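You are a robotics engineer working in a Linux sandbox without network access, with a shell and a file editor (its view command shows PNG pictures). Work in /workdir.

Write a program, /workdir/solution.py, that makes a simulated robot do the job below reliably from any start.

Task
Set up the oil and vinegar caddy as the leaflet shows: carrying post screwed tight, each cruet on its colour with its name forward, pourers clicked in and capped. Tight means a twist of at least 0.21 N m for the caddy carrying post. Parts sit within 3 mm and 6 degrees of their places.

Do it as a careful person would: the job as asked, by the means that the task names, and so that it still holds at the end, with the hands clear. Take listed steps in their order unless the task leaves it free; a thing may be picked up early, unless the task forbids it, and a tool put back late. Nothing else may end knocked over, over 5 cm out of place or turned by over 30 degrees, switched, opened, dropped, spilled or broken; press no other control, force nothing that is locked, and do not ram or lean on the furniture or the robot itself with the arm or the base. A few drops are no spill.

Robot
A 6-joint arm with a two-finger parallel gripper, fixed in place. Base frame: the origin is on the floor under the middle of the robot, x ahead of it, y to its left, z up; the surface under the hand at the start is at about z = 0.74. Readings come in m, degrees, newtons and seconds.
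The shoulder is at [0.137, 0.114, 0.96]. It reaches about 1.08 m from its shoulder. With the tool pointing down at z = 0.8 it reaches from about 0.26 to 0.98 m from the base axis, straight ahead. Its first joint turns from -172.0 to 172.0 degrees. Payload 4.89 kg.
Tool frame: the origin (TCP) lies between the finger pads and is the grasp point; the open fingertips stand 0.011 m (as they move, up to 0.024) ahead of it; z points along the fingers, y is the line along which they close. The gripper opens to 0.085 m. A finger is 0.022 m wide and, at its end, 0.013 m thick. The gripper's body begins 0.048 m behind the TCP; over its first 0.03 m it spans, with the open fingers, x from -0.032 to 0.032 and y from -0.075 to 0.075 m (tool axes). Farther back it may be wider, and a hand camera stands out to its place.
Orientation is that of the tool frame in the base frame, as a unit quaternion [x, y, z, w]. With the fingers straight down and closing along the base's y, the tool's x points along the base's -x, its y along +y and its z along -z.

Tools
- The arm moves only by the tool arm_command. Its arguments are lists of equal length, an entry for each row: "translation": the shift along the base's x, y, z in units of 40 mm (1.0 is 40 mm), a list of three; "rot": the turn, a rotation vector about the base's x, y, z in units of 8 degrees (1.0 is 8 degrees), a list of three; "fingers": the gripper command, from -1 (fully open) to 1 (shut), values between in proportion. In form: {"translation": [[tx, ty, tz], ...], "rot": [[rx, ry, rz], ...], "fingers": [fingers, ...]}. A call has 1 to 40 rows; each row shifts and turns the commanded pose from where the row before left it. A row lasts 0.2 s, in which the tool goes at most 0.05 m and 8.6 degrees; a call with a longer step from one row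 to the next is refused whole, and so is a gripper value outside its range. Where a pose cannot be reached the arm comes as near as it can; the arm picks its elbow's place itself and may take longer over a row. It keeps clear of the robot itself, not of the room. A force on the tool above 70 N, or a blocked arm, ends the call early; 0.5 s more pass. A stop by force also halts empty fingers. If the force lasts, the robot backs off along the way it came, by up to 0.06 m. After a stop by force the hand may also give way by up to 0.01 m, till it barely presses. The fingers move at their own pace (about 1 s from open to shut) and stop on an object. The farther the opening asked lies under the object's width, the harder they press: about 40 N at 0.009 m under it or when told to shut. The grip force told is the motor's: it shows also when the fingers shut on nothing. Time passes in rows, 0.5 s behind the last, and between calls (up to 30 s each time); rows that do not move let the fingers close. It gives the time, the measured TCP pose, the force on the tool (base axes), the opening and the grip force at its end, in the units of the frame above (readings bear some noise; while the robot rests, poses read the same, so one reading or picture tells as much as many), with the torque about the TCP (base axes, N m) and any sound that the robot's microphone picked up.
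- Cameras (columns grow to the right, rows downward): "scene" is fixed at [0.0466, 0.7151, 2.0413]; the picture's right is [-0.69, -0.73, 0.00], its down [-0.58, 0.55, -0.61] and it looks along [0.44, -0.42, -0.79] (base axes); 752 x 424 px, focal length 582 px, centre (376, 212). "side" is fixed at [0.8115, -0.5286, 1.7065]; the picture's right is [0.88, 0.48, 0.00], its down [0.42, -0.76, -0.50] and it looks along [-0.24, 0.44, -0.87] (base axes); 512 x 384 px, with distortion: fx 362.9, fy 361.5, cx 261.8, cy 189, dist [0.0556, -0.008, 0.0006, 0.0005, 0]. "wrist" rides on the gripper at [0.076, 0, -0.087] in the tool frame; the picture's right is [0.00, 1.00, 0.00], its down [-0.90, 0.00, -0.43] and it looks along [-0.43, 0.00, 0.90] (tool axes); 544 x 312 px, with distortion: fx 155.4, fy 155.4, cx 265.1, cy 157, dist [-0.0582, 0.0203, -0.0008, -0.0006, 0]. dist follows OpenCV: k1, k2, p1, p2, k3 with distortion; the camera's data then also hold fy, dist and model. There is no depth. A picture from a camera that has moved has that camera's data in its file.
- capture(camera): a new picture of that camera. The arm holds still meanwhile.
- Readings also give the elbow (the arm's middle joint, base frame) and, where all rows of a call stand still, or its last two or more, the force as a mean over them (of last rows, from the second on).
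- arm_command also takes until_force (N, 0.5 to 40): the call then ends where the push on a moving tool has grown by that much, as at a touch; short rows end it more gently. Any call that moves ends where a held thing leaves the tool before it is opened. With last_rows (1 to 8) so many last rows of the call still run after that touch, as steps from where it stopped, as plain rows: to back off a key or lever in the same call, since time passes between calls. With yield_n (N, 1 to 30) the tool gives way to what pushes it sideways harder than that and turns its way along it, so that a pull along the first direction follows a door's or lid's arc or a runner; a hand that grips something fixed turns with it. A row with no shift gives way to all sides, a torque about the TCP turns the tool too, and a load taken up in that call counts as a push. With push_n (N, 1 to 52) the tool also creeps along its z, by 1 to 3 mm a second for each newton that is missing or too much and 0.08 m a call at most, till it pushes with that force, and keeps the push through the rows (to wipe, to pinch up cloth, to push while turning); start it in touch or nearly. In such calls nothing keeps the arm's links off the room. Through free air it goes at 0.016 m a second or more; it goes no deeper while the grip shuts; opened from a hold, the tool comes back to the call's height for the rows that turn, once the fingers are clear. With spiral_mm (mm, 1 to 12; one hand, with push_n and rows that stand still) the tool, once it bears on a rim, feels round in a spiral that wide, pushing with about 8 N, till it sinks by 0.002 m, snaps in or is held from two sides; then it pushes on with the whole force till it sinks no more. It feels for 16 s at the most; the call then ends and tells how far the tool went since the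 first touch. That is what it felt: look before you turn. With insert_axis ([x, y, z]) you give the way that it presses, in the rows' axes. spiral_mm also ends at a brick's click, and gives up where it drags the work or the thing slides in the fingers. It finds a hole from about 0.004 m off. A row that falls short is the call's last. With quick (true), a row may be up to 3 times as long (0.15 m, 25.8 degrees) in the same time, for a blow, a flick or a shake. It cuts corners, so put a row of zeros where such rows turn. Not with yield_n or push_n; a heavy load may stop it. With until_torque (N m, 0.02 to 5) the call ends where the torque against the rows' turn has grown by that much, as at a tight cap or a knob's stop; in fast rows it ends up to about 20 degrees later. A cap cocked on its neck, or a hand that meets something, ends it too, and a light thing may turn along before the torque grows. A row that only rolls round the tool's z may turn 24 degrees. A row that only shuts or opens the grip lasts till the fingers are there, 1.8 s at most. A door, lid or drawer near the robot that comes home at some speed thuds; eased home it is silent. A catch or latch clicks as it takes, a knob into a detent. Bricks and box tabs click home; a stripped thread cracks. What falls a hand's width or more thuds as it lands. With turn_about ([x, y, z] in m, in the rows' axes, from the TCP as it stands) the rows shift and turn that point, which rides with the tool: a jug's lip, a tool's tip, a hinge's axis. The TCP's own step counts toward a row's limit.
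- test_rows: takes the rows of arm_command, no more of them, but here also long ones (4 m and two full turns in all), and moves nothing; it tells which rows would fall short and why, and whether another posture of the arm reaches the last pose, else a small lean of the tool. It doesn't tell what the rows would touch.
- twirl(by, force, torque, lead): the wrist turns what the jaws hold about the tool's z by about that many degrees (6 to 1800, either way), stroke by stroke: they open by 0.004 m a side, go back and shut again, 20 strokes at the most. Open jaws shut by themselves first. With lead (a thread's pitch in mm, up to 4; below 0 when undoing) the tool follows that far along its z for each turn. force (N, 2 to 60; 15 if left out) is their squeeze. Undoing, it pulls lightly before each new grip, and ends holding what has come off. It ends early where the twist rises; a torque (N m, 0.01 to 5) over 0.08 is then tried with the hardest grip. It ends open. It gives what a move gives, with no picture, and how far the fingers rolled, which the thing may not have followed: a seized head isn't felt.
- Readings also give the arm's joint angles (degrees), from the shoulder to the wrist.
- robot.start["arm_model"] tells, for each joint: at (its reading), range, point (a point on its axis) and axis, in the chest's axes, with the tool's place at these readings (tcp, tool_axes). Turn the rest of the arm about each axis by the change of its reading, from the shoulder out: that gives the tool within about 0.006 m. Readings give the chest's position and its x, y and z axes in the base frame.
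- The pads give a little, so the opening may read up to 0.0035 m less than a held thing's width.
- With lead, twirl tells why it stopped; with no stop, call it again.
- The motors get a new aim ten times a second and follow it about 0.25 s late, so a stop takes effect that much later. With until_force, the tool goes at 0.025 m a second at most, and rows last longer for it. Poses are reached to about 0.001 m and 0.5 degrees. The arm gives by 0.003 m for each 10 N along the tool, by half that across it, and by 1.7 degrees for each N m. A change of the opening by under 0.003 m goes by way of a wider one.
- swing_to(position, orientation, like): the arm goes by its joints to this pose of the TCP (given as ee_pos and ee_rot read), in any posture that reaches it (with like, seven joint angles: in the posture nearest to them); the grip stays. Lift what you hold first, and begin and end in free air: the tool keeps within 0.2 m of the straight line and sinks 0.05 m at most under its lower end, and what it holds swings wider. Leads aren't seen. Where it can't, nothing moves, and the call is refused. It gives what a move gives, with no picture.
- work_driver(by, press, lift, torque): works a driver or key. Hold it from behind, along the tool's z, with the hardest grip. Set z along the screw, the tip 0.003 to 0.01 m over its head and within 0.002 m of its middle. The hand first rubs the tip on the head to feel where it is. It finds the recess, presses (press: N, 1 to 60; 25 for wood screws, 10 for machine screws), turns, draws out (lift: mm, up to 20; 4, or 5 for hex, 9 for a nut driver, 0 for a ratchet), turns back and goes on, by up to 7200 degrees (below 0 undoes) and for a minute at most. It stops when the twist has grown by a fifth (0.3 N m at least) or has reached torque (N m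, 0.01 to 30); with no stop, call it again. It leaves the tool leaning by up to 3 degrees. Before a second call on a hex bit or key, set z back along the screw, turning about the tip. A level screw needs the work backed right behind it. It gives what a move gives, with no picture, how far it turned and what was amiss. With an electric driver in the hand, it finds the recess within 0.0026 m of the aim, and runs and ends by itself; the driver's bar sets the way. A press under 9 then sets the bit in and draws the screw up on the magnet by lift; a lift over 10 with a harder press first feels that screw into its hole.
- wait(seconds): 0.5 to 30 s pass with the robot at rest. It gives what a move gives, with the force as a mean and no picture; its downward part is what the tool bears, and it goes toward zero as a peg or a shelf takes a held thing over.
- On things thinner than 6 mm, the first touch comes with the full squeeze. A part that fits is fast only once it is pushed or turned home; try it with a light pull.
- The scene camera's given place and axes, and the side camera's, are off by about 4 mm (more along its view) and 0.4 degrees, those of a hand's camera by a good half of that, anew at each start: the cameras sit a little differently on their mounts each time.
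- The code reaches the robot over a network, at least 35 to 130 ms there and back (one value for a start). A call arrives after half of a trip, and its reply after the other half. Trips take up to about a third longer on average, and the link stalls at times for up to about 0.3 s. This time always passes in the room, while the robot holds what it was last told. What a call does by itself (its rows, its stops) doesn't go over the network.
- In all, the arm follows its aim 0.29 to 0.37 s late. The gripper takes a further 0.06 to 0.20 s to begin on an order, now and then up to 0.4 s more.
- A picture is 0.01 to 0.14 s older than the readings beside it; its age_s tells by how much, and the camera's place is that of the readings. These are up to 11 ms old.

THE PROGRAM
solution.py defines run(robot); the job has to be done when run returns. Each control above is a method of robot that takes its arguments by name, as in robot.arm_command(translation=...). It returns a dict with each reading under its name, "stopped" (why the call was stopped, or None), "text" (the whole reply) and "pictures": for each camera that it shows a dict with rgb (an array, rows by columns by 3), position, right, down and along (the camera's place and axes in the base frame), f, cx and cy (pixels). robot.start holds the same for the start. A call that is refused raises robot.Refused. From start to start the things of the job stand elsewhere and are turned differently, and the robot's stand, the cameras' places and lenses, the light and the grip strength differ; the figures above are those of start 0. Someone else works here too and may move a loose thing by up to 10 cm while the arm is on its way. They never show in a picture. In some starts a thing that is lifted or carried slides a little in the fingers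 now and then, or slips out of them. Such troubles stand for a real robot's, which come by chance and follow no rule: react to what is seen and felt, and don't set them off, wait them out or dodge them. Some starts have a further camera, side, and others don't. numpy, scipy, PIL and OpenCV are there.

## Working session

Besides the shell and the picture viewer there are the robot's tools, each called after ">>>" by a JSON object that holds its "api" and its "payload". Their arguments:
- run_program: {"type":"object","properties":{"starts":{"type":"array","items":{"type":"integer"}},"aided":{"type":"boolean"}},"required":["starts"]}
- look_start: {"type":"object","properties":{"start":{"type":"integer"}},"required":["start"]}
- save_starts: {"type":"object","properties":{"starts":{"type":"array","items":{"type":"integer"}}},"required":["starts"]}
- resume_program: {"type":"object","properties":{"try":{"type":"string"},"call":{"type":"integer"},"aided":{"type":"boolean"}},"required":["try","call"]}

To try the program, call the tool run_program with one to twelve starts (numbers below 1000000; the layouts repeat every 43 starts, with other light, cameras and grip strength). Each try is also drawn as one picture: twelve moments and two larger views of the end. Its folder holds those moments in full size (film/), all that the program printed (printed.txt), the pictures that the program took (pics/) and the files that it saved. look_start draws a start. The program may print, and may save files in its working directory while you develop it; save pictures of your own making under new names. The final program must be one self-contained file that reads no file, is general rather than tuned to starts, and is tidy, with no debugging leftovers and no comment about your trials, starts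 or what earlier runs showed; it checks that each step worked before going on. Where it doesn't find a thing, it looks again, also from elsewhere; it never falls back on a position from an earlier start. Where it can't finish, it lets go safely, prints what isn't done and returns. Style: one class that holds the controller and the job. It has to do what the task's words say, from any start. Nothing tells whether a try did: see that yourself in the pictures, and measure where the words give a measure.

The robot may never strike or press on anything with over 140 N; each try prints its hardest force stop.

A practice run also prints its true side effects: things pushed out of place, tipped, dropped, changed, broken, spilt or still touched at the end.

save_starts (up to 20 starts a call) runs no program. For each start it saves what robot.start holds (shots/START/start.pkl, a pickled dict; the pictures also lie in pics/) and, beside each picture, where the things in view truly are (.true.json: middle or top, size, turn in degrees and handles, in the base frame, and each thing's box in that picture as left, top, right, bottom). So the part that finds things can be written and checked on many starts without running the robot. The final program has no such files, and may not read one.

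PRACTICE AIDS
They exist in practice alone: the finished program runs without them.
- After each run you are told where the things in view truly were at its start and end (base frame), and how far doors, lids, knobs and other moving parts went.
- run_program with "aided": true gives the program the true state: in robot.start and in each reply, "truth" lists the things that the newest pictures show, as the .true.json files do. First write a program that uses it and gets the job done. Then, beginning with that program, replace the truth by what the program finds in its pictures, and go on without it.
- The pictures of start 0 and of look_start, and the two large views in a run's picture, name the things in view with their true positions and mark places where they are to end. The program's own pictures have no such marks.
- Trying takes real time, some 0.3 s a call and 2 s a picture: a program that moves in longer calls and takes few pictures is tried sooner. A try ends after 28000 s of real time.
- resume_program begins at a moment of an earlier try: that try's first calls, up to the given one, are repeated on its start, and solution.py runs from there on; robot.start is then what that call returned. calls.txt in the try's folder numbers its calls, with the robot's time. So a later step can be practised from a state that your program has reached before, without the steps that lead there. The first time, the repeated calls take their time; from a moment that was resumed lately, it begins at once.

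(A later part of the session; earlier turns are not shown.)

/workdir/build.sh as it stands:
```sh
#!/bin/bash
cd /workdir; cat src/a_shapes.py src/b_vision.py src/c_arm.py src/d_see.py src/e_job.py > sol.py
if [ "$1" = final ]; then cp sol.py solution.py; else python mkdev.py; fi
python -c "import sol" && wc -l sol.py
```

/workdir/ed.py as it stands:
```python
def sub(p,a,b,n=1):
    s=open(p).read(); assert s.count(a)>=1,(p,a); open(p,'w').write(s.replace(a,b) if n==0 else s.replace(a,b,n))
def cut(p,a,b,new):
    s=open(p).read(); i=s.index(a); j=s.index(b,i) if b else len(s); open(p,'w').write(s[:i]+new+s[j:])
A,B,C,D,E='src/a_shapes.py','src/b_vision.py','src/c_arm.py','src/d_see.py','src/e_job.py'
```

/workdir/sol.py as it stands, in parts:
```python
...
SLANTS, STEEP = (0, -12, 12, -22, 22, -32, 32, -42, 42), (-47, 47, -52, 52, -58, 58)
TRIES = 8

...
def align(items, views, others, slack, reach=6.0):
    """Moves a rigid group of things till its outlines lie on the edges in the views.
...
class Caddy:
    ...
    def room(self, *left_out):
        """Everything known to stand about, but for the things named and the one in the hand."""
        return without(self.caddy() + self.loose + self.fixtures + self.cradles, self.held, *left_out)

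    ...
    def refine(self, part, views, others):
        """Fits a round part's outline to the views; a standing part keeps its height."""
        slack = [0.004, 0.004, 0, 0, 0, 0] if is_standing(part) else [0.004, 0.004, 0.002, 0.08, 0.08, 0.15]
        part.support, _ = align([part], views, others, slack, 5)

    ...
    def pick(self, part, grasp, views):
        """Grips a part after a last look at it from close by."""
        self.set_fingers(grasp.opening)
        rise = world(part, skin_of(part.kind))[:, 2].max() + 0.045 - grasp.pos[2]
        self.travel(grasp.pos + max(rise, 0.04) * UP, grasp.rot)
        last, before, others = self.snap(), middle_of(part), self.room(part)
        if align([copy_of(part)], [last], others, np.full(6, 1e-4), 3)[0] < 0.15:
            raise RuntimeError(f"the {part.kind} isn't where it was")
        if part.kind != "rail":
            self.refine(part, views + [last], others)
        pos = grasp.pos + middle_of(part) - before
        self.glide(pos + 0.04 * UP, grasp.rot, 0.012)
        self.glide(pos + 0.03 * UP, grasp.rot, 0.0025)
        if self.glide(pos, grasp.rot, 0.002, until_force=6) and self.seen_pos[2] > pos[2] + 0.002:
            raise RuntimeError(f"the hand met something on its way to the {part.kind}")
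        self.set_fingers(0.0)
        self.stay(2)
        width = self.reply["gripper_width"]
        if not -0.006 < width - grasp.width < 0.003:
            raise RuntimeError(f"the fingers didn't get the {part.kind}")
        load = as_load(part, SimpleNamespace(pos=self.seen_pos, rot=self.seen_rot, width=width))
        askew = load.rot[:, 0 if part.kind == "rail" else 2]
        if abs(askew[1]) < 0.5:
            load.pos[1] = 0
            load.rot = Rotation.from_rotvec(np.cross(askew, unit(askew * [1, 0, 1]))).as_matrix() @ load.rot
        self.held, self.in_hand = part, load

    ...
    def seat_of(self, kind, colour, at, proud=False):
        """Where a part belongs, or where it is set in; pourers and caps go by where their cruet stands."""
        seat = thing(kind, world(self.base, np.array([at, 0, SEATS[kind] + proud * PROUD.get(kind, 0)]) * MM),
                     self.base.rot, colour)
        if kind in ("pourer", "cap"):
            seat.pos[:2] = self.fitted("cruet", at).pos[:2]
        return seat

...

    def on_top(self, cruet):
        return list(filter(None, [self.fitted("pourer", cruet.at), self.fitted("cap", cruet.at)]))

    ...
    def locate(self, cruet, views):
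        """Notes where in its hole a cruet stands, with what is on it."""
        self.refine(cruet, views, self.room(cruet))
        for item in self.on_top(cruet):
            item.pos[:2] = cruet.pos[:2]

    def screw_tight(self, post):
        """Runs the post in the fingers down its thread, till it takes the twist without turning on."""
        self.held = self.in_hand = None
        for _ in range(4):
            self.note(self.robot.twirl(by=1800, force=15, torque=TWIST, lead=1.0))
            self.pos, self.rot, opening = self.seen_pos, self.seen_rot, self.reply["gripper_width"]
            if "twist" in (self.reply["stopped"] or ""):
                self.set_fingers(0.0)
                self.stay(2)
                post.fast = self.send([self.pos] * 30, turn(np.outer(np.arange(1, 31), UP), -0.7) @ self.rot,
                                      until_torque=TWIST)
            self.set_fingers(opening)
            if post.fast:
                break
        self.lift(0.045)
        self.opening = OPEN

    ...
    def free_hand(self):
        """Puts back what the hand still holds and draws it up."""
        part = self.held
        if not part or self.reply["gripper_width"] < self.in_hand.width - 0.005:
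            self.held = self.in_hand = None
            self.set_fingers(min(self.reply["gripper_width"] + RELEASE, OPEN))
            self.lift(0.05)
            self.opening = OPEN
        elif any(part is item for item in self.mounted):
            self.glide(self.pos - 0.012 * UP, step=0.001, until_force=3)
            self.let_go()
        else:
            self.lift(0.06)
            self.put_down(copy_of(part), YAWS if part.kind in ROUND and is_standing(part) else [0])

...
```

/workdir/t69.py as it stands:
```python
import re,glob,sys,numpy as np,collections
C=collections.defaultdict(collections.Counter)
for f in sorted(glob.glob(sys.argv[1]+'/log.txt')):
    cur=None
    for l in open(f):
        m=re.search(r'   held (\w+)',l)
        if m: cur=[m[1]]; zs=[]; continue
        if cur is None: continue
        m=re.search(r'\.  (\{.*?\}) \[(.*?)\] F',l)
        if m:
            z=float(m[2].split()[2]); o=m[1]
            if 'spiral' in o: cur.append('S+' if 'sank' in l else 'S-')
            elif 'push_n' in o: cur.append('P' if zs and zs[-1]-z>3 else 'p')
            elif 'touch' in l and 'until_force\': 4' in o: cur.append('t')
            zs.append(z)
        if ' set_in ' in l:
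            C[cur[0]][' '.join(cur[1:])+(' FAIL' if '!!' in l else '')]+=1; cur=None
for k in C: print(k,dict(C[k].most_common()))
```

```bash
cd /workdir && python - <<'E'
from ed import *
cut(E,'''        self.refine(cruet, views, self.room(cruet))
        for item in self.on_top''','''    def screw_tight''','''        stack = [cruet] + self.on_top(cruet)
        for item in stack:
            item.pos[:2] = self.seat_of("cruet", cruet.colour, cruet.at).pos[:2]
        cruet.support, _ = align(stack, views, self.room(*stack), [0.002, 0.002, 0, 0, 0, 0], 4)

''')
sub(E,'''        if part.kind != "rail":
            self.refine(part, views + [last], others)''','''        if part.kind == "cruet" and self.is_mounted(part):
            self.locate(part, views + [last])
        elif part.kind != "rail":
            self.refine(part, views + [last], others)''')
sub(E,'''        elif any(part is item for item in self.mounted):''','''        elif self.is_mounted(part):''')
sub(E,'''    def on_top(self, cruet):''','''    def is_mounted(self, part):
        return any(part is item for item in self.mounted)

    def on_top(self, cruet):''')
E
./build.sh; awk 'length>120' sol.py; sed -i "s/^TRIES = 8/TRIES = 4/" solution.py; for f in runs/042*/log.txt; do if grep -q holds_on $f; then echo $f; grep -A18 "held post" $f | cut -c1-220; fi; done
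```

```text
1906 sol.py
runs/042_start81/log.txt
[192|59]    held post@[633.9  53.9 902.2] t0 L0.00 S0.00 err[ 0.9 -0.1  6.2] t0
[194|59]      .  {'until_force': 4} [631.7  54.2 943.4] F [-0.3, 0.2, -1.0] w 0.0299 
[195|59]      .  {'until_force': 4} [632.9  54.  936.4] F [1.9, -0.4, -0.3] w 0.0296 stopped in row 8: touch
[196|59]      .  {'push_n': 8, 'insert_axis': [0, 0, -1]} [632.9  53.9 936.4] F [0.2, 2.6, 6.6] w 0.0296 
[197|59]      .  {'spiral_mm': 4, 'push_n': 8, 'insert_axis': [0, 0, -1]} [630.6  53.  935.5] F [5.6, -8.4, 7.6] w 0.0296 went: [-0.0023, -0.0009, -0.001]
[198|59]      .  {'spiral_mm': 4, 'push_n': 8, 'insert_axis': [0, 0, -1]} [632.2  52.1 934.5] F [3.0, -0.1, 7.4] w 0.0296 went: [0.0016, -0.001, -0.0013]
[201|59] holds_on True
[202|59]      . twirl {'by': 1800, 'force': 15, 'torque': 0.32, 'lead': 1.0} [630.6  53.  932.9] F [0.0, -0.1, 0.5] w 0.0446 fingers rolled: 1050.0 | strokes: 7
[204|59]      . twirl {'by': 1800, 'force': 15, 'torque': 0.32, 'lead': 1.0} [630.8  53.1 932.3] F [0.0, 0.1, -0.5] w 0.0446 fingers rolled: 388.0 | strokes: 5 | stopped: the twist at the wrist rose to the torque asked f
[207|59]      .  {'until_torque': 0.32} [630.8  53.1 932.3] F [0.3, 0.4, 0.2] w 0.0297 stopped in row 4: the torque grew by the amount asked
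[210|59] set_in ('post', None, 0) hover 0.68 [-0.4 -0.3  0. ] click False fast True base@[633.2  54.9 775.8] t0 L0.00 S0.00 err[ 1.2  0.9 -0.2] t0 dyaw 0.5
[214|61] check_seat off [0.  0.  0.1] post@[631.9  52.8 865.4] t0 L0.65 S0.82 err[ 0.9 -0.2 -0.6] t0
[214|61] mount ('post', None, 0) t 572.2 cpu 52
[220|64] inspect cruet-green@[839.5 260.7 800.8] t0 L0.66 S0.85 err[ 1.5 -0.3 -0.2] t0 dyaw -14.0
[220|64] find_name True cruet-green@[839.5 260.7 800.8] t0 L0.66 S0.85 err[ 1.5 -0.3 -0.2] t0 dyaw 0.3
[228|65] pick cruet gap 12 tilt 0 w 23.9 F 27.0 inhand [  0.8   0.  127.2]
[232|66]    held cruet-green@[624.7 178.  889.4] t0 L0.00 S0.00 err[-0.3 -1.  -0.6] t0 dyaw 0.4
[234|66]      .  {'until_force': 4} [623.7 178.7 934.4] F [-0.8, 0.6, -0.7] w 0.0239 
[235|66]      .  {'until_force': 4} [623.7 180.  894.5] F [0.3, -0.4, -1.1] w 0.0239 
```

>>> {"api": "run_program", "payload": {"starts": [119,79,80,82,84,85], "aided": true}}

```text
start 119: the program ran to its end; ended at 1805 s after 727 calls; force stops 0; side effects: none; picture: runs/043_start119/film.png
truly, at the start (base frame, m): cruet caddy base middle [0.675, 0.166, 0.776], turned 87.0 degrees; black caddy pillar middle [0.722, -0.054, 0.76], turned -174.0 degrees; black caddy pillar middle [0.583, 0.105, 0.76], turned -60.0 degrees; caddy guard rail middle [0.836, 0.09, 0.757], turned -90.0 degrees; green cruet middle [0.792, 0.309, 0.801], turned -2.0 degrees; white dust cap middle [0.647, -0.06, 0.754], turned -113.0 degrees; yellow cruet middle [0.71, 0.554, 0.801], turned -140.0 degrees; white dust cap middle [0.691, -0.271, 0.754], turned -51.0 degrees; blue cruet middle [0.759, 0.461, 0.801], turned -24.0 degrees; white dust cap middle [0.691, -0.215, 0.754], turned 167.0 degrees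; red cruet middle [0.878, 0.437, 0.801], turned 152.0 degrees; white dust cap middle [0.61, -0.214, 0.754], turned 2.0 degrees; caddy carrying post middle [0.708, -0.368, 0.804], turned 116.0 degrees; steel pourer middle [0.761, -0.408, 0.764], turned 1.0 degrees; steel pourer middle [1.035, -0.195, 0.764], turned 158.0 degrees; steel pourer middle [0.867, -0.129, 0.764], turned -105.0 degrees
truly, at the end (base frame, m): cruet caddy base middle [0.675, 0.167, 0.776], turned 87.0 degrees; black caddy pillar middle [0.684, 0.335, 0.782], turned -137.0 degrees; black caddy pillar middle [0.667, -0.001, 0.782], turned -63.0 degrees; caddy guard rail middle [0.675, 0.167, 0.798], turned 87.0 degrees; green cruet middle [0.67, 0.041, 0.823], turned 87.0 degrees; white dust cap middle [0.68, 0.293, 0.91], turned -155.0 degrees; yellow cruet middle [0.673, 0.108, 0.823], turned 87.0 degrees; white dust cap middle [0.679, 0.229, 0.91], turned -13.0 degrees; blue cruet middle [0.679, 0.228, 0.823], turned 86.0 degrees; white dust cap middle [0.67, 0.041, 0.91], turned 164.0 degrees; red cruet middle [0.68, 0.294, 0.823], turned 89.0 degrees; white dust cap middle [0.673, 0.107, 0.91], turned 10.0 degrees; caddy carrying post middle [0.675, 0.167, 0.866], turned 125.0 degrees; steel pourer middle [0.67, 0.041, 0.894], turned 29.0 degrees; steel pourer middle [0.679, 0.228, 0.894], turned 105.0 degrees; steel pourer middle [0.673, 0.108, 0.894], turned -58.0 degrees
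The caddy is set up.

start 79: the program ran to its end; ended at 1857 s after 732 calls; force stops 0; side effects: none; picture: runs/043_start79/film.png
truly, at the start (base frame, m): cruet caddy base middle [0.691, 0.104, 0.776], turned -90.0 degrees; black caddy pillar middle [0.913, -0.099, 0.76], turned 71.0 degrees; black caddy pillar middle [0.87, -0.233, 0.76], turned 59.0 degrees; caddy guard rail middle [0.836, 0.09, 0.757], turned -90.0 degrees; green cruet middle [0.728, 0.338, 0.801], turned 65.0 degrees; white dust cap middle [0.684, -0.227, 0.754], turned 78.0 degrees; yellow cruet middle [0.81, 0.469, 0.801], turned -3.0 degrees; white dust cap middle [0.763, 0.01, 0.754], turned -44.0 degrees; blue cruet middle [0.725, 0.565, 0.801], turned 41.0 degrees; white dust cap middle [0.629, -0.236, 0.754], turned -19.0 degrees; red cruet middle [0.603, 0.207, 0.801], turned 130.0 degrees; white dust cap middle [0.689, -0.335, 0.754], turned 36.0 degrees; caddy carrying post middle [0.595, -0.131, 0.804], turned -34.0 degrees; steel pourer middle [0.597, -0.279, 0.764], turned -164.0 degrees; steel pourer middle [0.9, -0.156, 0.764], turned 175.0 degrees; steel pourer middle [1.041, -0.112, 0.764], turned -23.0 degrees
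truly, at the end (base frame, m): cruet caddy base middle [0.691, 0.104, 0.776], turned -90.0 degrees; black caddy pillar middle [0.691, -0.065, 0.782], turned 41.0 degrees; black caddy pillar middle [0.691, 0.271, 0.782], turned 79.0 degrees; caddy guard rail middle [0.692, 0.104, 0.798], turned -90.0 degrees; green cruet middle [0.693, 0.23, 0.823], turned -90.0 degrees; white dust cap middle [0.69, 0.162, 0.91], turned 88.0 degrees; yellow cruet middle [0.69, 0.162, 0.823], turned -90.0 degrees; white dust cap middle [0.692, -0.024, 0.91], turned 35.0 degrees; blue cruet middle [0.69, 0.044, 0.823], turned -89.0 degrees; white dust cap middle [0.693, 0.23, 0.91], turned -2.0 degrees; red cruet middle [0.692, -0.025, 0.823], turned -92.0 degrees; white dust cap middle [0.69, 0.043, 0.91], turned 71.0 degrees; caddy carrying post middle [0.691, 0.104, 0.866], turned -39.0 degrees; steel pourer middle [0.69, 0.044, 0.894], turned -134.0 degrees; steel pourer middle [0.693, 0.23, 0.894], turned -176.0 degrees; steel pourer middle [0.692, -0.025, 0.894], turned -35.0 degrees
the green cap: the cap isn't where it was.
The caddy is set up.

start 80: the program ran to its end; ended at 1677 s after 674 calls; force stops 0; side effects: none; picture: runs/043_start80/film.png
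truly, at the start (base frame, m): cruet caddy base middle [0.646, 0.14, 0.776], turned -90.0 degrees; black caddy pillar middle [0.608, -0.239, 0.76], turned 175.0 degrees; black caddy pillar middle [0.845, -0.141, 0.76], turned -66.0 degrees; caddy guard rail middle [0.793, 0.112, 0.757], turned -91.0 degrees; green cruet middle [0.561, 0.227, 0.801], turned -27.0 degrees; white dust cap middle [0.648, -0.243, 0.754], turned 3.0 degrees; yellow cruet middle [0.723, 0.388, 0.801], turned -7.0 degrees; white dust cap middle [0.592, -0.141, 0.754], turned -74.0 degrees; blue cruet middle [0.62, 0.465, 0.801], turned -98.0 degrees; white dust cap middle [0.594, -0.327, 0.754], turned 161.0 degrees; red cruet middle [0.633, 0.375, 0.801], turned 53.0 degrees; white dust cap middle [0.579, -0.381, 0.754], turned -31.0 degrees; caddy carrying post middle [0.897, -0.208, 0.804], turned -119.0 degrees; steel pourer middle [0.863, 0.042, 0.764], turned 73.0 degrees; steel pourer middle [0.83, -0.184, 0.764], turned 175.0 degrees; steel pourer middle [0.726, 0.02, 0.764], turned -3.0 degrees
truly, at the end (base frame, m): cruet caddy base middle [0.646, 0.14, 0.776], turned -90.0 degrees; black caddy pillar middle [0.646, 0.308, 0.782], turned -120.0 degrees; black caddy pillar middle [0.646, -0.028, 0.782], turned -56.0 degrees; caddy guard rail middle [0.645, 0.141, 0.798], turned -90.0 degrees; green cruet middle [0.645, 0.268, 0.823], turned -91.0 degrees; white dust cap middle [0.645, 0.013, 0.91], turned -6.0 degrees; yellow cruet middle [0.645, 0.2, 0.823], turned -91.0 degrees; white dust cap middle [0.645, 0.2, 0.91], turned -65.0 degrees; blue cruet middle [0.645, 0.08, 0.823], turned -90.0 degrees; white dust cap middle [0.645, 0.08, 0.91], turned 162.0 degrees;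 red cruet middle [0.645, 0.013, 0.823], turned -90.0 degrees; white dust cap middle [0.645, 0.267, 0.91], turned -11.0 degrees; caddy carrying post middle [0.646, 0.14, 0.866], turned -131.0 degrees; steel pourer middle [0.645, 0.2, 0.894], turned 123.0 degrees; steel pourer middle [0.645, 0.268, 0.894], turned -165.0 degrees; steel pourer middle [0.645, 0.08, 0.894], turned 27.0 degrees
The caddy is set up.

start 82: the program ran to its end; ended at 1675 s after 648 calls; force stops 0; side effects: none; picture: runs/043_start82/film.png
truly, at the start (base frame, m): cruet caddy base middle [0.535, 0.118, 0.776], turned 91.0 degrees; black caddy pillar middle [0.9, -0.211, 0.76], turned 171.0 degrees; black caddy pillar middle [0.812, -0.344, 0.76], turned -110.0 degrees; caddy guard rail middle [0.744, 0.069, 0.757], turned -91.0 degrees; green cruet middle [0.645, -0.031, 0.801], turned -127.0 degrees; white dust cap middle [0.717, -0.439, 0.754], turned 132.0 degrees; yellow cruet middle [0.507, 0.405, 0.801], turned 131.0 degrees; white dust cap middle [0.857, -0.108, 0.754], turned -124.0 degrees; blue cruet middle [0.66, 0.263, 0.801], turned 136.0 degrees; white dust cap middle [0.976, -0.29, 0.754], turned -54.0 degrees; red cruet middle [0.688, 0.404, 0.801], turned -159.0 degrees; white dust cap middle [0.656, -0.162, 0.754], turned 48.0 degrees; caddy carrying post middle [0.544, -0.418, 0.804], turned 108.0 degrees; steel pourer middle [0.538, -0.299, 0.764], turned 6.0 degrees; steel pourer middle [0.794, -0.158, 0.764], turned -109.0 degrees; steel pourer middle [0.56, -0.252, 0.764], turned -37.0 degrees
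truly, at the end (base frame, m): cruet caddy base middle [0.534, 0.119, 0.776], turned 91.0 degrees; black caddy pillar middle [0.536, -0.049, 0.782], turned 150.0 degrees; black caddy pillar middle [0.531, 0.287, 0.782], turned -59.0 degrees; caddy guard rail middle [0.533, 0.118, 0.798], turned 91.0 degrees; green cruet middle [0.535, -0.007, 0.823], turned 91.0 degrees; white dust cap middle [0.535, -0.007, 0.91], turned 164.0 degrees; yellow cruet middle [0.534, 0.06, 0.823], turned 90.0 degrees; white dust cap middle [0.534, 0.18, 0.91], turned -94.0 degrees; blue cruet middle [0.534, 0.18, 0.823], turned 92.0 degrees; white dust cap middle [0.531, 0.245, 0.91], turned -31.0 degrees; red cruet middle [0.531, 0.245, 0.823], turned 92.0 degrees; white dust cap middle [0.534, 0.06, 0.91], turned 69.0 degrees; caddy carrying post middle [0.534, 0.119, 0.866], turned 75.0 degrees; steel pourer middle [0.534, 0.18, 0.894], turned 58.0 degrees; steel pourer middle [0.535, -0.007, 0.894], turned -117.0 degrees; steel pourer middle [0.531, 0.245, 0.894], turned -6.0 degrees
The caddy is set up.

start 84: the program ran to its end; ended at 1637 s after 651 calls; force stops 0; side effects: none; picture: runs/043_start84/film.png
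truly, at the start (base frame, m): cruet caddy base middle [0.768, 0.048, 0.776], turned -85.0 degrees; black caddy pillar middle [0.96, -0.103, 0.76], turned 40.0 degrees; black caddy pillar middle [0.655, -0.371, 0.76], turned -40.0 degrees; caddy guard rail middle [0.886, 0.04, 0.757], turned -90.0 degrees; green cruet middle [0.806, 0.35, 0.801], turned 178.0 degrees; white dust cap middle [0.699, -0.218, 0.754], turned -24.0 degrees; yellow cruet middle [0.663, 0.226, 0.801], turned 65.0 degrees; white dust cap middle [0.922, -0.344, 0.754], turned -174.0 degrees; blue cruet middle [0.723, 0.367, 0.801], turned -170.0 degrees; white dust cap middle [0.654, -0.228, 0.754], turned 7.0 degrees; red cruet middle [0.739, 0.505, 0.801], turned -148.0 degrees; white dust cap middle [1.07, -0.315, 0.754], turned -31.0 degrees; caddy carrying post middle [0.948, 0.003, 0.804], turned -14.0 degrees; steel pourer middle [0.697, -0.173, 0.764], turned -39.0 degrees; steel pourer middle [0.941, -0.215, 0.764], turned -98.0 degrees; steel pourer middle [0.66, -0.072, 0.764], turned -145.0 degrees
truly, at the end (base frame, m): cruet caddy base middle [0.768, 0.048, 0.776], turned -85.0 degrees; black caddy pillar middle [0.783, -0.119, 0.782], turned -5.0 degrees; black caddy pillar middle [0.753, 0.215, 0.782], turned -25.0 degrees; caddy guard rail middle [0.768, 0.049, 0.798], turned -85.0 degrees; green cruet middle [0.756, 0.174, 0.823], turned -85.0 degrees; white dust cap middle [0.756, 0.173, 0.91], turned 15.0 degrees; yellow cruet middle [0.762, 0.108, 0.823], turned -85.0 degrees; white dust cap middle [0.779, -0.078, 0.91], turned 171.0 degrees; blue cruet middle [0.774, -0.011, 0.823], turned -85.0 degrees; white dust cap middle [0.762, 0.108, 0.91], turned 35.0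 degrees; red cruet middle [0.779, -0.077, 0.823], turned -84.0 degrees; white dust cap middle [0.774, -0.011, 0.91], turned -7.0 degrees; caddy carrying post middle [0.768, 0.048, 0.866], turned -33.0 degrees; steel pourer middle [0.774, -0.011, 0.894], turned -14.0 degrees; steel pourer middle [0.762, 0.108, 0.894], turned -72.0 degrees; steel pourer middle [0.756, 0.174, 0.894], turned -123.0 degrees
The caddy is set up.

start 85: the program ran to its end; ended at 1657 s after 649 calls; force stops 0; side effects: none; picture: runs/043_start85/film.png
truly, at the start (base frame, m): cruet caddy base middle [0.678, 0.078, 0.776], turned -87.0 degrees; black caddy pillar middle [0.614, -0.245, 0.76], turned 120.0 degrees; black caddy pillar middle [0.552, -0.291, 0.76], turned -162.0 degrees; caddy guard rail middle [0.795, 0.011, 0.757], turned -91.0 degrees; green cruet middle [0.668, 0.483, 0.801], turned -153.0 degrees; white dust cap middle [0.907, -0.299, 0.754], turned -6.0 degrees; yellow cruet middle [0.783, 0.301, 0.801], turned -134.0 degrees; white dust cap middle [0.631, -0.372, 0.754], turned 123.0 degrees; blue cruet middle [0.8, 0.393, 0.801], turned -85.0 degrees; white dust cap middle [0.867, -0.1, 0.754], turned 74.0 degrees; red cruet middle [0.679, 0.386, 0.801], turned -62.0 degrees; white dust cap middle [0.612, -0.478, 0.754], turned -29.0 degrees; caddy carrying post middle [0.837, -0.408, 0.804], turned -165.0 degrees; steel pourer middle [0.573, -0.131, 0.764], turned 50.0 degrees; steel pourer middle [0.836, -0.246, 0.764], turned 66.0 degrees; steel pourer middle [0.594, -0.058, 0.764], turned -115.0 degrees
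truly, at the end (base frame, m): cruet caddy base middle [0.677, 0.079, 0.776], turned -87.0 degrees; black caddy pillar middle [0.669, 0.246, 0.782], turned 163.0 degrees; black caddy pillar middle [0.686, -0.089, 0.782], turned -179.0 degrees; caddy guard rail middle [0.678, 0.079, 0.798], turned -87.0 degrees; green cruet middle [0.672, 0.206, 0.823], turned -88.0 degrees; white dust cap middle [0.672, 0.206, 0.91], turned 25.0 degrees; yellow cruet middle [0.675, 0.139, 0.823], turned -88.0 degrees; white dust cap middle [0.685, -0.048, 0.91], turned 117.0 degrees; blue cruet middle [0.679, 0.019, 0.823], turned -86.0 degrees; white dust cap middle [0.679, 0.019, 0.91], turned 64.0 degrees; red cruet middle [0.685, -0.049, 0.823], turned -87.0 degrees; white dust cap middle [0.674, 0.139, 0.91], turned -31.0 degrees; caddy carrying post middle [0.677, 0.079, 0.866], turned 111.0 degrees; steel pourer middle [0.672, 0.206, 0.894], turned 93.0 degrees; steel pourer middle [0.679, 0.019, 0.894], turned 29.0 degrees; steel pourer middle [0.675, 0.139, 0.894], turned -133.0 degrees
The caddy is set up.
```

```bash
cd /workdir && cp -r src src_043; python t69.py 'runs/043*'; grep -h END runs/043*/log.txt; grep -c turn_in_place runs/043*/log.txt; grep -h "true_up" runs/043*/log.txt | sed 's/np.float64//g' | awk '{print $3,$4,$5}' | tr -d '(),' | python -c "
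import sys,numpy as np
a=np.array([[float(l.split()[0]),float(l.split()[2])] for l in sys.stdin]); print(len(a),abs(a).mean(0),abs(a).max(0))"; df -h /workdir | tail -1
```

```text
pillar {'t P p': 6, 't p': 5, 't p S+ p': 1}
rail {'t p': 4, 't P p': 1, 't p S+ S+ p': 1}
post {'t': 5, 't P': 1}
cruet {'t': 18, 't P': 4, 't p': 1, 't p t t t t t': 1}
pourer {'t': 24}
cap {'t': 24}
[726|194] END green [ 0.9 -1.1] -0.1 yellow [ 1.  -0.7] -0.1 blue [ 1.1 -0.7] -1.1 red [0.1 1.7] 1.9
[731|210] END green [0.5 2. ] 0.0 yellow [ 1.5 -1. ] 0.0 blue [-0.5 -1. ] 1.0 red [1.5 1. ] -2.0
[673|184] END green [-1. -1.] -1.0 yellow [ 0. -1.] -1.0 blue [ 0. -1.] 0.0 red [ 0. -1.] 0.0
[647|176] END green [1.  0.6] 0.1 yellow [1.  0.6] -0.9 blue [ 1.  -1.2] 1.1 red [-1.   0.9] 1.1
[650|180] END green [ 0.4 -0.7] -0.1 yellow [-0.3 -0.6] -0.1 blue [-0.7  0.7] -0.1 red [-1.5 -0.2] 0.9
[648|179] END green [-0.4  1.2] -0.9 yellow [-0.3  0.8] -0.9 blue [-0.2 -1.3] 1.1 red [1.  1.3] 0.1
runs/043_start119/log.txt:4
runs/043_start79/log.txt:3
runs/043_start80/log.txt:3
runs/043_start82/log.txt:1
runs/043_start84/log.txt:2
runs/043_start85/log.txt:2
48 [0.63125    1.06458333] [2.3 1.8]
/dev/vda        252G  7.6G   74G  10% /
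```

>>> {"api": "run_program", "payload": {"starts": [86,87,88,89,90,91,92,93], "aided": true}}

```text
start 86: the program ran to its end; ended at 1680 s after 669 calls; force stops 0; side effects: none; picture: runs/044_start86/film.png
truly, at the start (base frame, m): cruet caddy base middle [0.544, 0.123, 0.776], turned 89.0 degrees; black caddy pillar middle [0.587, -0.096, 0.76], turned -129.0 degrees; black caddy pillar middle [0.818, -0.177, 0.76], turned -151.0 degrees; caddy guard rail middle [0.734, 0.207, 0.757], turned -91.0 degrees; green cruet middle [0.728, 0.55, 0.801], turned -105.0 degrees; white dust cap middle [0.529, -0.128, 0.754], turned -2.0 degrees; yellow cruet middle [0.545, 0.456, 0.801], turned 4.0 degrees; white dust cap middle [0.91, -0.321, 0.754], turned -85.0 degrees; blue cruet middle [0.647, 0.506, 0.801], turned 22.0 degrees; white dust cap middle [0.511, -0.248, 0.754], turned -173.0 degrees; red cruet middle [0.658, 0.349, 0.801], turned -5.0 degrees; white dust cap middle [0.689, -0.021, 0.754], turned 61.0 degrees; caddy carrying post middle [0.774, -0.234, 0.804], turned 161.0 degrees; steel pourer middle [0.569, -0.347, 0.764], turned -150.0 degrees; steel pourer middle [0.882, -0.232, 0.764], turned 109.0 degrees; steel pourer middle [0.65, -0.341, 0.764], turned -171.0 degrees
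truly, at the end (base frame, m): cruet caddy base middle [0.544, 0.123, 0.776], turned 89.0 degrees; black caddy pillar middle [0.542, -0.044, 0.782], turned -120.0 degrees; black caddy pillar middle [0.546, 0.292, 0.782], turned -62.0 degrees; caddy guard rail middle [0.544, 0.124, 0.798], turned 89.0 degrees; green cruet middle [0.543, -0.003, 0.823], turned 89.0 degrees; white dust cap middle [0.545, 0.251, 0.91], turned 47.0 degrees; yellow cruet middle [0.543, 0.063, 0.823], turned 88.0 degrees; white dust cap middle [0.546, 0.184, 0.91], turned -73.0 degrees; blue cruet middle [0.546, 0.183, 0.823], turned 89.0 degrees; white dust cap middle [0.543, -0.003, 0.91], turned 176.0 degrees; red cruet middle [0.545, 0.251, 0.823], turned 90.0 degrees; white dust cap middle [0.543, 0.063, 0.91], turned 60.0 degrees; caddy carrying post middle [0.544, 0.123, 0.866], turned 145.0 degrees; steel pourer middle [0.546, 0.183, 0.894], turned -111.0 degrees; steel pourer middle [0.543, -0.003, 0.894], turned 98.0 degrees; steel pourer middle [0.545, 0.251, 0.894], turned -82.0 degrees
The caddy is set up.

start 87: the program ran to its end; ended at 1633 s after 625 calls; force stops 0; side effects: none; picture: runs/044_start87/film.png
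truly, at the start (base frame, m): cruet caddy base middle [0.69, 0.105, 0.776], turned -91.0 degrees; black caddy pillar middle [0.634, -0.137, 0.76], turned -120.0 degrees; black caddy pillar middle [0.762, 0.092, 0.76], turned 111.0 degrees; caddy guard rail middle [0.836, 0.09, 0.757], turned -90.0 degrees; green cruet middle [0.787, 0.32, 0.801], turned 148.0 degrees; white dust cap middle [0.767, -0.022, 0.754], turned 174.0 degrees; yellow cruet middle [0.6, 0.161, 0.801], turned 150.0 degrees; white dust cap middle [0.659, -0.227, 0.754], turned 32.0 degrees; blue cruet middle [0.84, 0.403, 0.801], turned -105.0 degrees; white dust cap middle [0.583, -0.126, 0.754], turned -179.0 degrees; red cruet middle [0.684, 0.42, 0.801], turned -128.0 degrees; white dust cap middle [0.714, -0.387, 0.754], turned -176.0 degrees; caddy carrying post middle [0.695, -0.153, 0.804], turned 138.0 degrees; steel pourer middle [0.97, -0.194, 0.764], turned 103.0 degrees; steel pourer middle [0.731, -0.437, 0.764], turned -61.0 degrees; steel pourer middle [0.643, -0.325, 0.764], turned -175.0 degrees
truly, at the end (base frame, m): cruet caddy base middle [0.69, 0.105, 0.776], turned -91.0 degrees; black caddy pillar middle [0.687, -0.063, 0.782], turned -171.0 degrees; black caddy pillar middle [0.693, 0.273, 0.782], turned 120.0 degrees; caddy guard rail middle [0.69, 0.106, 0.798], turned -91.0 degrees; green cruet middle [0.694, 0.231, 0.823], turned -90.0 degrees; white dust cap middle [0.688, -0.021, 0.91], turned 132.0 degrees; yellow cruet middle [0.692, 0.164, 0.823], turned -92.0 degrees; white dust cap middle [0.692, 0.164, 0.91], turned 45.0 degrees; blue cruet middle [0.688, 0.046, 0.823], turned -91.0 degrees; white dust cap middle [0.693, 0.231, 0.91], turned -136.0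 degrees; red cruet middle [0.688, -0.021, 0.823], turned -89.0 degrees; white dust cap middle [0.688, 0.046, 0.91], turned 163.0 degrees; caddy carrying post middle [0.69, 0.105, 0.866], turned 111.0 degrees; steel pourer middle [0.688, -0.021, 0.894], turned 91.0 degrees; steel pourer middle [0.688, 0.046, 0.894], turned -62.0 degrees; steel pourer middle [0.692, 0.164, 0.894], turned -135.0 degrees
The caddy is set up.

start 88: the program ran to its end; ended at 1838 s after 675 calls; force stops 0; side effects: none; picture: runs/044_start88/film.png
truly, at the start (base frame, m): cruet caddy base middle [0.433, -0.337, 0.776], turned 46.0 degrees; black caddy pillar middle [0.173, -0.501, 0.76], turned 145.0 degrees; black caddy pillar middle [0.205, -0.794, 0.76], turned -90.0 degrees; caddy guard rail middle [0.556, -0.436, 0.757], turned -131.0 degrees; green cruet middle [0.674, -0.116, 0.801], turned 16.0 degrees; white dust cap middle [0.263, -0.398, 0.754], turned -90.0 degrees; yellow cruet middle [0.906, -0.2, 0.801], turned -63.0 degrees; white dust cap middle [0.231, -0.416, 0.754], turned 125.0 degrees; blue cruet middle [0.597, -0.176, 0.801], turned -140.0 degrees; white dust cap middle [0.397, -0.765, 0.754], turned -18.0 degrees; red cruet middle [0.723, -0.241, 0.801], turned 58.0 degrees; white dust cap middle [0.312, -0.738, 0.754], turned 121.0 degrees; caddy carrying post middle [0.556, -0.433, 0.767], turned 66.0 degrees; steel pourer middle [0.394, -0.493, 0.764], turned 9.0 degrees; steel pourer middle [0.399, -0.252, 0.764], turned -151.0 degrees; steel pourer middle [0.484, -0.756, 0.764], turned -47.0 degrees
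truly, at the end (base frame, m): cruet caddy base middle [0.434, -0.336, 0.776], turned 46.0 degrees; black caddy pillar middle [0.552, -0.216, 0.782], turned -103.0 degrees; black caddy pillar middle [0.317, -0.456, 0.782], turned -85.0 degrees; caddy guard rail middle [0.436, -0.336, 0.798], turned 46.0 degrees; green cruet middle [0.346, -0.426, 0.823], turned 47.0 degrees; white dust cap middle [0.524, -0.247, 0.91], turned -75.0 degrees; yellow cruet middle [0.393, -0.379, 0.823], turned 46.0 degrees; white dust cap middle [0.478, -0.294, 0.91], turned 121.0 degrees; blue cruet middle [0.478, -0.294, 0.823], turned 45.0 degrees; white dust cap middle [0.346, -0.426, 0.91], turned -12.0 degrees; red cruet middle [0.524, -0.247, 0.823], turned 45.0 degrees; white dust cap middle [0.393, -0.378, 0.91], turned 116.0 degrees; caddy carrying post middle [0.434, -0.336, 0.866], turned 66.0 degrees; steel pourer middle [0.393, -0.379, 0.894], turned 25.0 degrees; steel pourer middle [0.346, -0.426, 0.894], turned -166.0 degrees; steel pourer middle [0.524, -0.247, 0.894], turned -62.0 degrees
The caddy is set up.

start 89: the program ran to its end; ended at 1691 s after 661 calls; force stops 0; side effects: none; picture: runs/044_start89/film.png
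truly, at the start (base frame, m): cruet caddy base middle [0.645, 0.022, 0.776], turned -87.0 degrees; black caddy pillar middle [0.822, -0.11, 0.76], turned -49.0 degrees; black caddy pillar middle [0.558, -0.213, 0.76], turned 74.0 degrees; caddy guard rail middle [0.757, 0.01, 0.757], turned -90.0 degrees; green cruet middle [0.806, 0.322, 0.801], turned 153.0 degrees; white dust cap middle [0.62, -0.228, 0.754], turned 118.0 degrees; yellow cruet middle [0.577, 0.36, 0.801], turned -97.0 degrees; white dust cap middle [0.55, -0.16, 0.754], turned -19.0 degrees; blue cruet middle [0.682, 0.308, 0.801], turned 80.0 degrees; white dust cap middle [0.975, -0.197, 0.754], turned 80.0 degrees; red cruet middle [0.887, 0.446, 0.801], turned 139.0 degrees; white dust cap middle [0.604, -0.313, 0.754], turned 4.0 degrees; caddy carrying post middle [0.766, -0.459, 0.804], turned 57.0 degrees; steel pourer middle [0.883, -0.413, 0.764], turned -118.0 degrees; steel pourer middle [0.634, -0.467, 0.764], turned -149.0 degrees; steel pourer middle [0.629, -0.273, 0.764], turned -71.0 degrees
truly, at the end (base frame, m): cruet caddy base middle [0.644, 0.023, 0.776], turned -87.0 degrees; black caddy pillar middle [0.637, 0.191, 0.782], turned -25.0 degrees; black caddy pillar middle [0.652, -0.145, 0.782], turned 76.0 degrees; caddy guard rail middle [0.645, 0.022, 0.798], turned -88.0 degrees; green cruet middle [0.638, 0.15, 0.823], turned -87.0 degrees; white dust cap middle [0.646, -0.037, 0.91], turned 140.0 degrees; yellow cruet middle [0.642, 0.084, 0.823], turned -90.0 degrees; white dust cap middle [0.642, 0.084, 0.91], turned 12.0 degrees; blue cruet middle [0.645, -0.037, 0.823], turned -87.0 degrees; white dust cap middle [0.65, -0.103, 0.91], turned 1.0 degrees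; red cruet middle [0.65, -0.103, 0.823], turned -87.0 degrees; white dust cap middle [0.638, 0.15, 0.91], turned 6.0 degrees; caddy carrying post middle [0.644, 0.023, 0.866], turned 22.0 degrees; steel pourer middle [0.65, -0.103, 0.894], turned -136.0 degrees; steel pourer middle [0.638, 0.15, 0.894], turned -116.0 degrees; steel pourer middle [0.645, -0.037, 0.894], turned -48.0 degrees
The caddy is set up.

start 90: the program ran to its end; ended at 1924 s after 746 calls; force stops 0; side effects: none; picture: runs/044_start90/film.png
truly, at the start (base frame, m): cruet caddy base middle [0.513, 0.036, 0.776], turned 82.0 degrees; black caddy pillar middle [0.851, -0.261, 0.76], turned -9.0 degrees; black caddy pillar middle [0.536, -0.302, 0.76], turned 3.0 degrees; caddy guard rail middle [0.662, 0.07, 0.757], turned -86.0 degrees; green cruet middle [0.669, 0.339, 0.801], turned 97.0 degrees; white dust cap middle [0.734, -0.083, 0.754], turned -109.0 degrees; yellow cruet middle [0.525, 0.36, 0.801], turned -106.0 degrees; white dust cap middle [0.454, -0.233, 0.754], turned 61.0 degrees; blue cruet middle [0.603, 0.434, 0.801], turned 54.0 degrees; white dust cap middle [0.463, -0.417, 0.754], turned -106.0 degrees; red cruet middle [0.482, 0.472, 0.801], turned 39.0 degrees; white dust cap middle [0.62, -0.147, 0.754], turned -44.0 degrees; caddy carrying post middle [0.749, -0.438, 0.753], turned -95.0 degrees; steel pourer middle [0.749, 0.017, 0.764], turned 31.0 degrees; steel pourer middle [0.547, -0.21, 0.764], turned 138.0 degrees; steel pourer middle [0.482, -0.282, 0.764], turned 96.0 degrees
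truly, at the end (base frame, m): cruet caddy base middle [0.511, 0.036, 0.776], turned 82.0 degrees; black caddy pillar middle [0.535, 0.202, 0.782], turned 52.0 degrees; black caddy pillar middle [0.487, -0.13, 0.782], turned -25.0 degrees; caddy guard rail middle [0.51, 0.036, 0.798], turned 82.0 degrees; green cruet middle [0.492, -0.088, 0.823], turned 82.0 degrees; white dust cap middle [0.519, 0.096, 0.91], turned -108.0 degrees; yellow cruet middle [0.501, -0.023, 0.823], turned 80.0 degrees; white dust cap middle [0.5, -0.023, 0.91], turned 91.0 degrees; blue cruet middle [0.519, 0.096, 0.823], turned 81.0 degrees; white dust cap middle [0.492, -0.087, 0.91], turned -135.0 degrees; red cruet middle [0.528, 0.163, 0.823], turned 81.0 degrees; white dust cap middle [0.527, 0.162, 0.91], turned -12.0 degrees; caddy carrying post middle [0.511, 0.036, 0.866], turned 59.0 degrees; steel pourer middle [0.519, 0.096, 0.894], turned 72.0 degrees; steel pourer middle [0.501, -0.023, 0.894], turned 169.0 degrees; steel pourer middle [0.528, 0.163, 0.894], turned 147.0 degrees
The caddy is set up.

start 91: the program ran to its end; ended at 1970 s after 786 calls; force stops 0; side effects: none; picture: runs/044_start91/film.png
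truly, at the start (base frame, m): cruet caddy base middle [0.654, 0.224, 0.776], turned -98.0 degrees; black caddy pillar middle [0.635, -0.055, 0.76], turned -142.0 degrees; black caddy pillar middle [0.588, -0.053, 0.76], turned 121.0 degrees; caddy guard rail middle [0.803, 0.182, 0.757], turned -95.0 degrees; green cruet middle [0.651, 0.561, 0.801], turned 92.0 degrees; white dust cap middle [0.812, -0.11, 0.754], turned -26.0 degrees; yellow cruet middle [0.626, 0.624, 0.801], turned 88.0 degrees; white dust cap middle [0.69, 0.006, 0.754], turned 23.0 degrees; blue cruet middle [0.785, 0.466, 0.801], turned 5.0 degrees; white dust cap middle [1.051, -0.04, 0.754], turned -169.0 degrees; red cruet middle [0.631, 0.462, 0.801], turned 44.0 degrees; white dust cap middle [0.556, -0.223, 0.754], turned -114.0 degrees; caddy carrying post middle [0.746, 0.144, 0.763], turned -157.0 degrees; steel pourer middle [0.833, -0.175, 0.764], turned 58.0 degrees; steel pourer middle [0.553, 0.064, 0.764], turned 165.0 degrees; steel pourer middle [0.608, -0.35, 0.764], turned -1.0 degrees
truly, at the end (base frame, m): cruet caddy base middle [0.654, 0.224, 0.776], turned -98.0 degrees; black caddy pillar middle [0.678, 0.39, 0.782], turned -140.0 degrees; black caddy pillar middle [0.63, 0.057, 0.782], turned 123.0 degrees; caddy guard rail middle [0.655, 0.224, 0.798], turned -98.0 degrees; green cruet middle [0.671, 0.348, 0.823], turned -96.0 degrees; white dust cap middle [0.645, 0.165, 0.91], turned -4.0 degrees; yellow cruet middle [0.662, 0.283, 0.823], turned -101.0 degrees; white dust cap middle [0.662, 0.283, 0.91], turned 48.0 degrees; blue cruet middle [0.645, 0.165, 0.823], turned -97.0 degrees; white dust cap middle [0.637, 0.097, 0.91], turned 140.0 degrees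; red cruet middle [0.637, 0.097, 0.823], turned -99.0 degrees; white dust cap middle [0.671, 0.348, 0.91], turned -83.0 degrees; caddy carrying post middle [0.654, 0.224, 0.866], turned -108.0 degrees; steel pourer middle [0.662, 0.283, 0.894], turned 88.0 degrees; steel pourer middle [0.671, 0.348, 0.894], turned -163.0 degrees; steel pourer middle [0.645, 0.165, 0.894], turned 17.0 degrees
the green pourer: the pourer slipped out of the fingers.
The caddy is set up.

start 92: the program ran to its end; ended at 1668 s after 672 calls; force stops 0; side effects: none; picture: runs/044_start92/film.png
truly, at the start (base frame, m): cruet caddy base middle [0.675, 0.048, 0.776], turned -92.0 degrees; black caddy pillar middle [0.599, -0.229, 0.76], turned 0.0 degrees; black caddy pillar middle [0.554, 0.104, 0.76], turned 63.0 degrees; caddy guard rail middle [0.794, 0.056, 0.757], turned -87.0 degrees; green cruet middle [0.617, 0.342, 0.801], turned -67.0 degrees; white dust cap middle [0.582, -0.151, 0.754], turned -142.0 degrees; yellow cruet middle [0.579, 0.261, 0.801], turned 137.0 degrees; white dust cap middle [0.867, 0.005, 0.754], turned 100.0 degrees; blue cruet middle [0.701, 0.458, 0.801], turned 162.0 degrees; white dust cap middle [0.815, -0.157, 0.754], turned -24.0 degrees; red cruet middle [0.529, 0.332, 0.801], turned -3.0 degrees; white dust cap middle [0.696, -0.437, 0.754], turned 128.0 degrees; caddy carrying post middle [0.575, -0.056, 0.804], turned 175.0 degrees; steel pourer middle [0.588, -0.107, 0.764], turned -104.0 degrees; steel pourer middle [0.882, -0.227, 0.764], turned 93.0 degrees; steel pourer middle [0.975, -0.23, 0.764], turned -168.0 degrees
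truly, at the end (base frame, m): cruet caddy base middle [0.675, 0.049, 0.776], turned -92.0 degrees; black caddy pillar middle [0.68, 0.216, 0.782], turned 9.0 degrees; black caddy pillar middle [0.671, -0.12, 0.782], turned 41.0 degrees; caddy guard rail middle [0.675, 0.049, 0.798], turned -92.0 degrees; green cruet middle [0.679, 0.175, 0.823], turned -92.0 degrees; white dust cap middle [0.678, 0.175, 0.91], turned -101.0 degrees; yellow cruet middle [0.676, 0.109, 0.823], turned -92.0 degrees; white dust cap middle [0.675, 0.109, 0.91], turned 116.0 degrees; blue cruet middle [0.673, -0.011, 0.823], turned -92.0 degrees; white dust cap middle [0.673, -0.011, 0.91], turned -31.0 degrees; red cruet middle [0.672, -0.077, 0.823], turned -91.0 degrees; white dust cap middle [0.672, -0.077, 0.91], turned 157.0 degrees; caddy carrying post middle [0.675, 0.049, 0.866], turned 156.0 degrees; steel pourer middle [0.676, 0.109, 0.894], turned -106.0 degrees; steel pourer middle [0.679, 0.175, 0.894], turned 101.0 degrees; steel pourer middle [0.672, -0.077, 0.894], turned 131.0 degrees
The caddy is set up.

start 93: the program ran to its end; ended at 1675 s after 667 calls; force stops 0; side effects: none; picture: runs/044_start93/film.png
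truly, at the start (base frame, m): cruet caddy base middle [0.539, 0.106, 0.776], turned -92.0 degrees; black caddy pillar middle [0.87, -0.215, 0.76], turned 45.0 degrees; black caddy pillar middle [0.756, -0.25, 0.76], turned 130.0 degrees; caddy guard rail middle [0.683, 0.089, 0.757], turned -91.0 degrees; green cruet middle [0.59, 0.356, 0.801], turned -162.0 degrees; white dust cap middle [0.482, -0.184, 0.754], turned -107.0 degrees; yellow cruet middle [0.544, 0.522, 0.801], turned -52.0 degrees; white dust cap middle [0.461, 0.033, 0.754], turned -45.0 degrees; blue cruet middle [0.697, 0.403, 0.801], turned -148.0 degrees; white dust cap middle [0.534, -0.37, 0.754], turned -124.0 degrees; red cruet middle [0.499, 0.349, 0.801], turned 33.0 degrees; white dust cap middle [0.799, -0.184, 0.754], turned 82.0 degrees; caddy carrying post middle [0.66, -0.076, 0.768], turned 156.0 degrees; steel pourer middle [0.511, -0.321, 0.764], turned 101.0 degrees; steel pourer middle [0.753, -0.17, 0.764], turned -148.0 degrees; steel pourer middle [0.763, -0.051, 0.764], turned 167.0 degrees
truly, at the end (base frame, m): cruet caddy base middle [0.539, 0.106, 0.776], turned -92.0 degrees; black caddy pillar middle [0.543, 0.274, 0.782], turned 114.0 degrees; black caddy pillar middle [0.534, -0.062, 0.782], turned 138.0 degrees; caddy guard rail middle [0.538, 0.106, 0.798], turned -92.0 degrees; green cruet middle [0.543, 0.232, 0.823], turned -92.0 degrees; white dust cap middle [0.543, 0.231, 0.91], turned -78.0 degrees; yellow cruet middle [0.54, 0.165, 0.823], turned -91.0 degrees; white dust cap middle [0.534, -0.02, 0.91], turned -67.0 degrees; blue cruet middle [0.537, 0.044, 0.823], turned -91.0 degrees; white dust cap middle [0.537, 0.044, 0.91], turned -125.0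 degrees; red cruet middle [0.533, -0.02, 0.823], turned -92.0 degrees; white dust cap middle [0.54, 0.164, 0.91], turned 116.0 degrees; caddy carrying post middle [0.539, 0.106, 0.866], turned -178.0 degrees; steel pourer middle [0.54, 0.165, 0.894], turned 179.0 degrees; steel pourer middle [0.537, 0.044, 0.894], turned -109.0 degrees; steel pourer middle [0.543, 0.232, 0.894], turned -165.0 degrees
The caddy is set up.
```

```bash
cd /workdir && ./build.sh final && grep -n "TRIES" solution.py | head && grep -n "_DROP\|_STOP\|_BIAS\|truth\|open(" solution.py | head; wc -l solution.py; ls runs | tail -5
```

```text
1906 sol.py
89:TRIES = 8
1548:                for _ in range(TRIES):
1873:        for attempt in range(TRIES):
1882:        raise RuntimeError(f"{describe(step)} didn't work in {TRIES} tries")
1906 solution.py
044_start89
044_start90
044_start91
044_start92
044_start93
```

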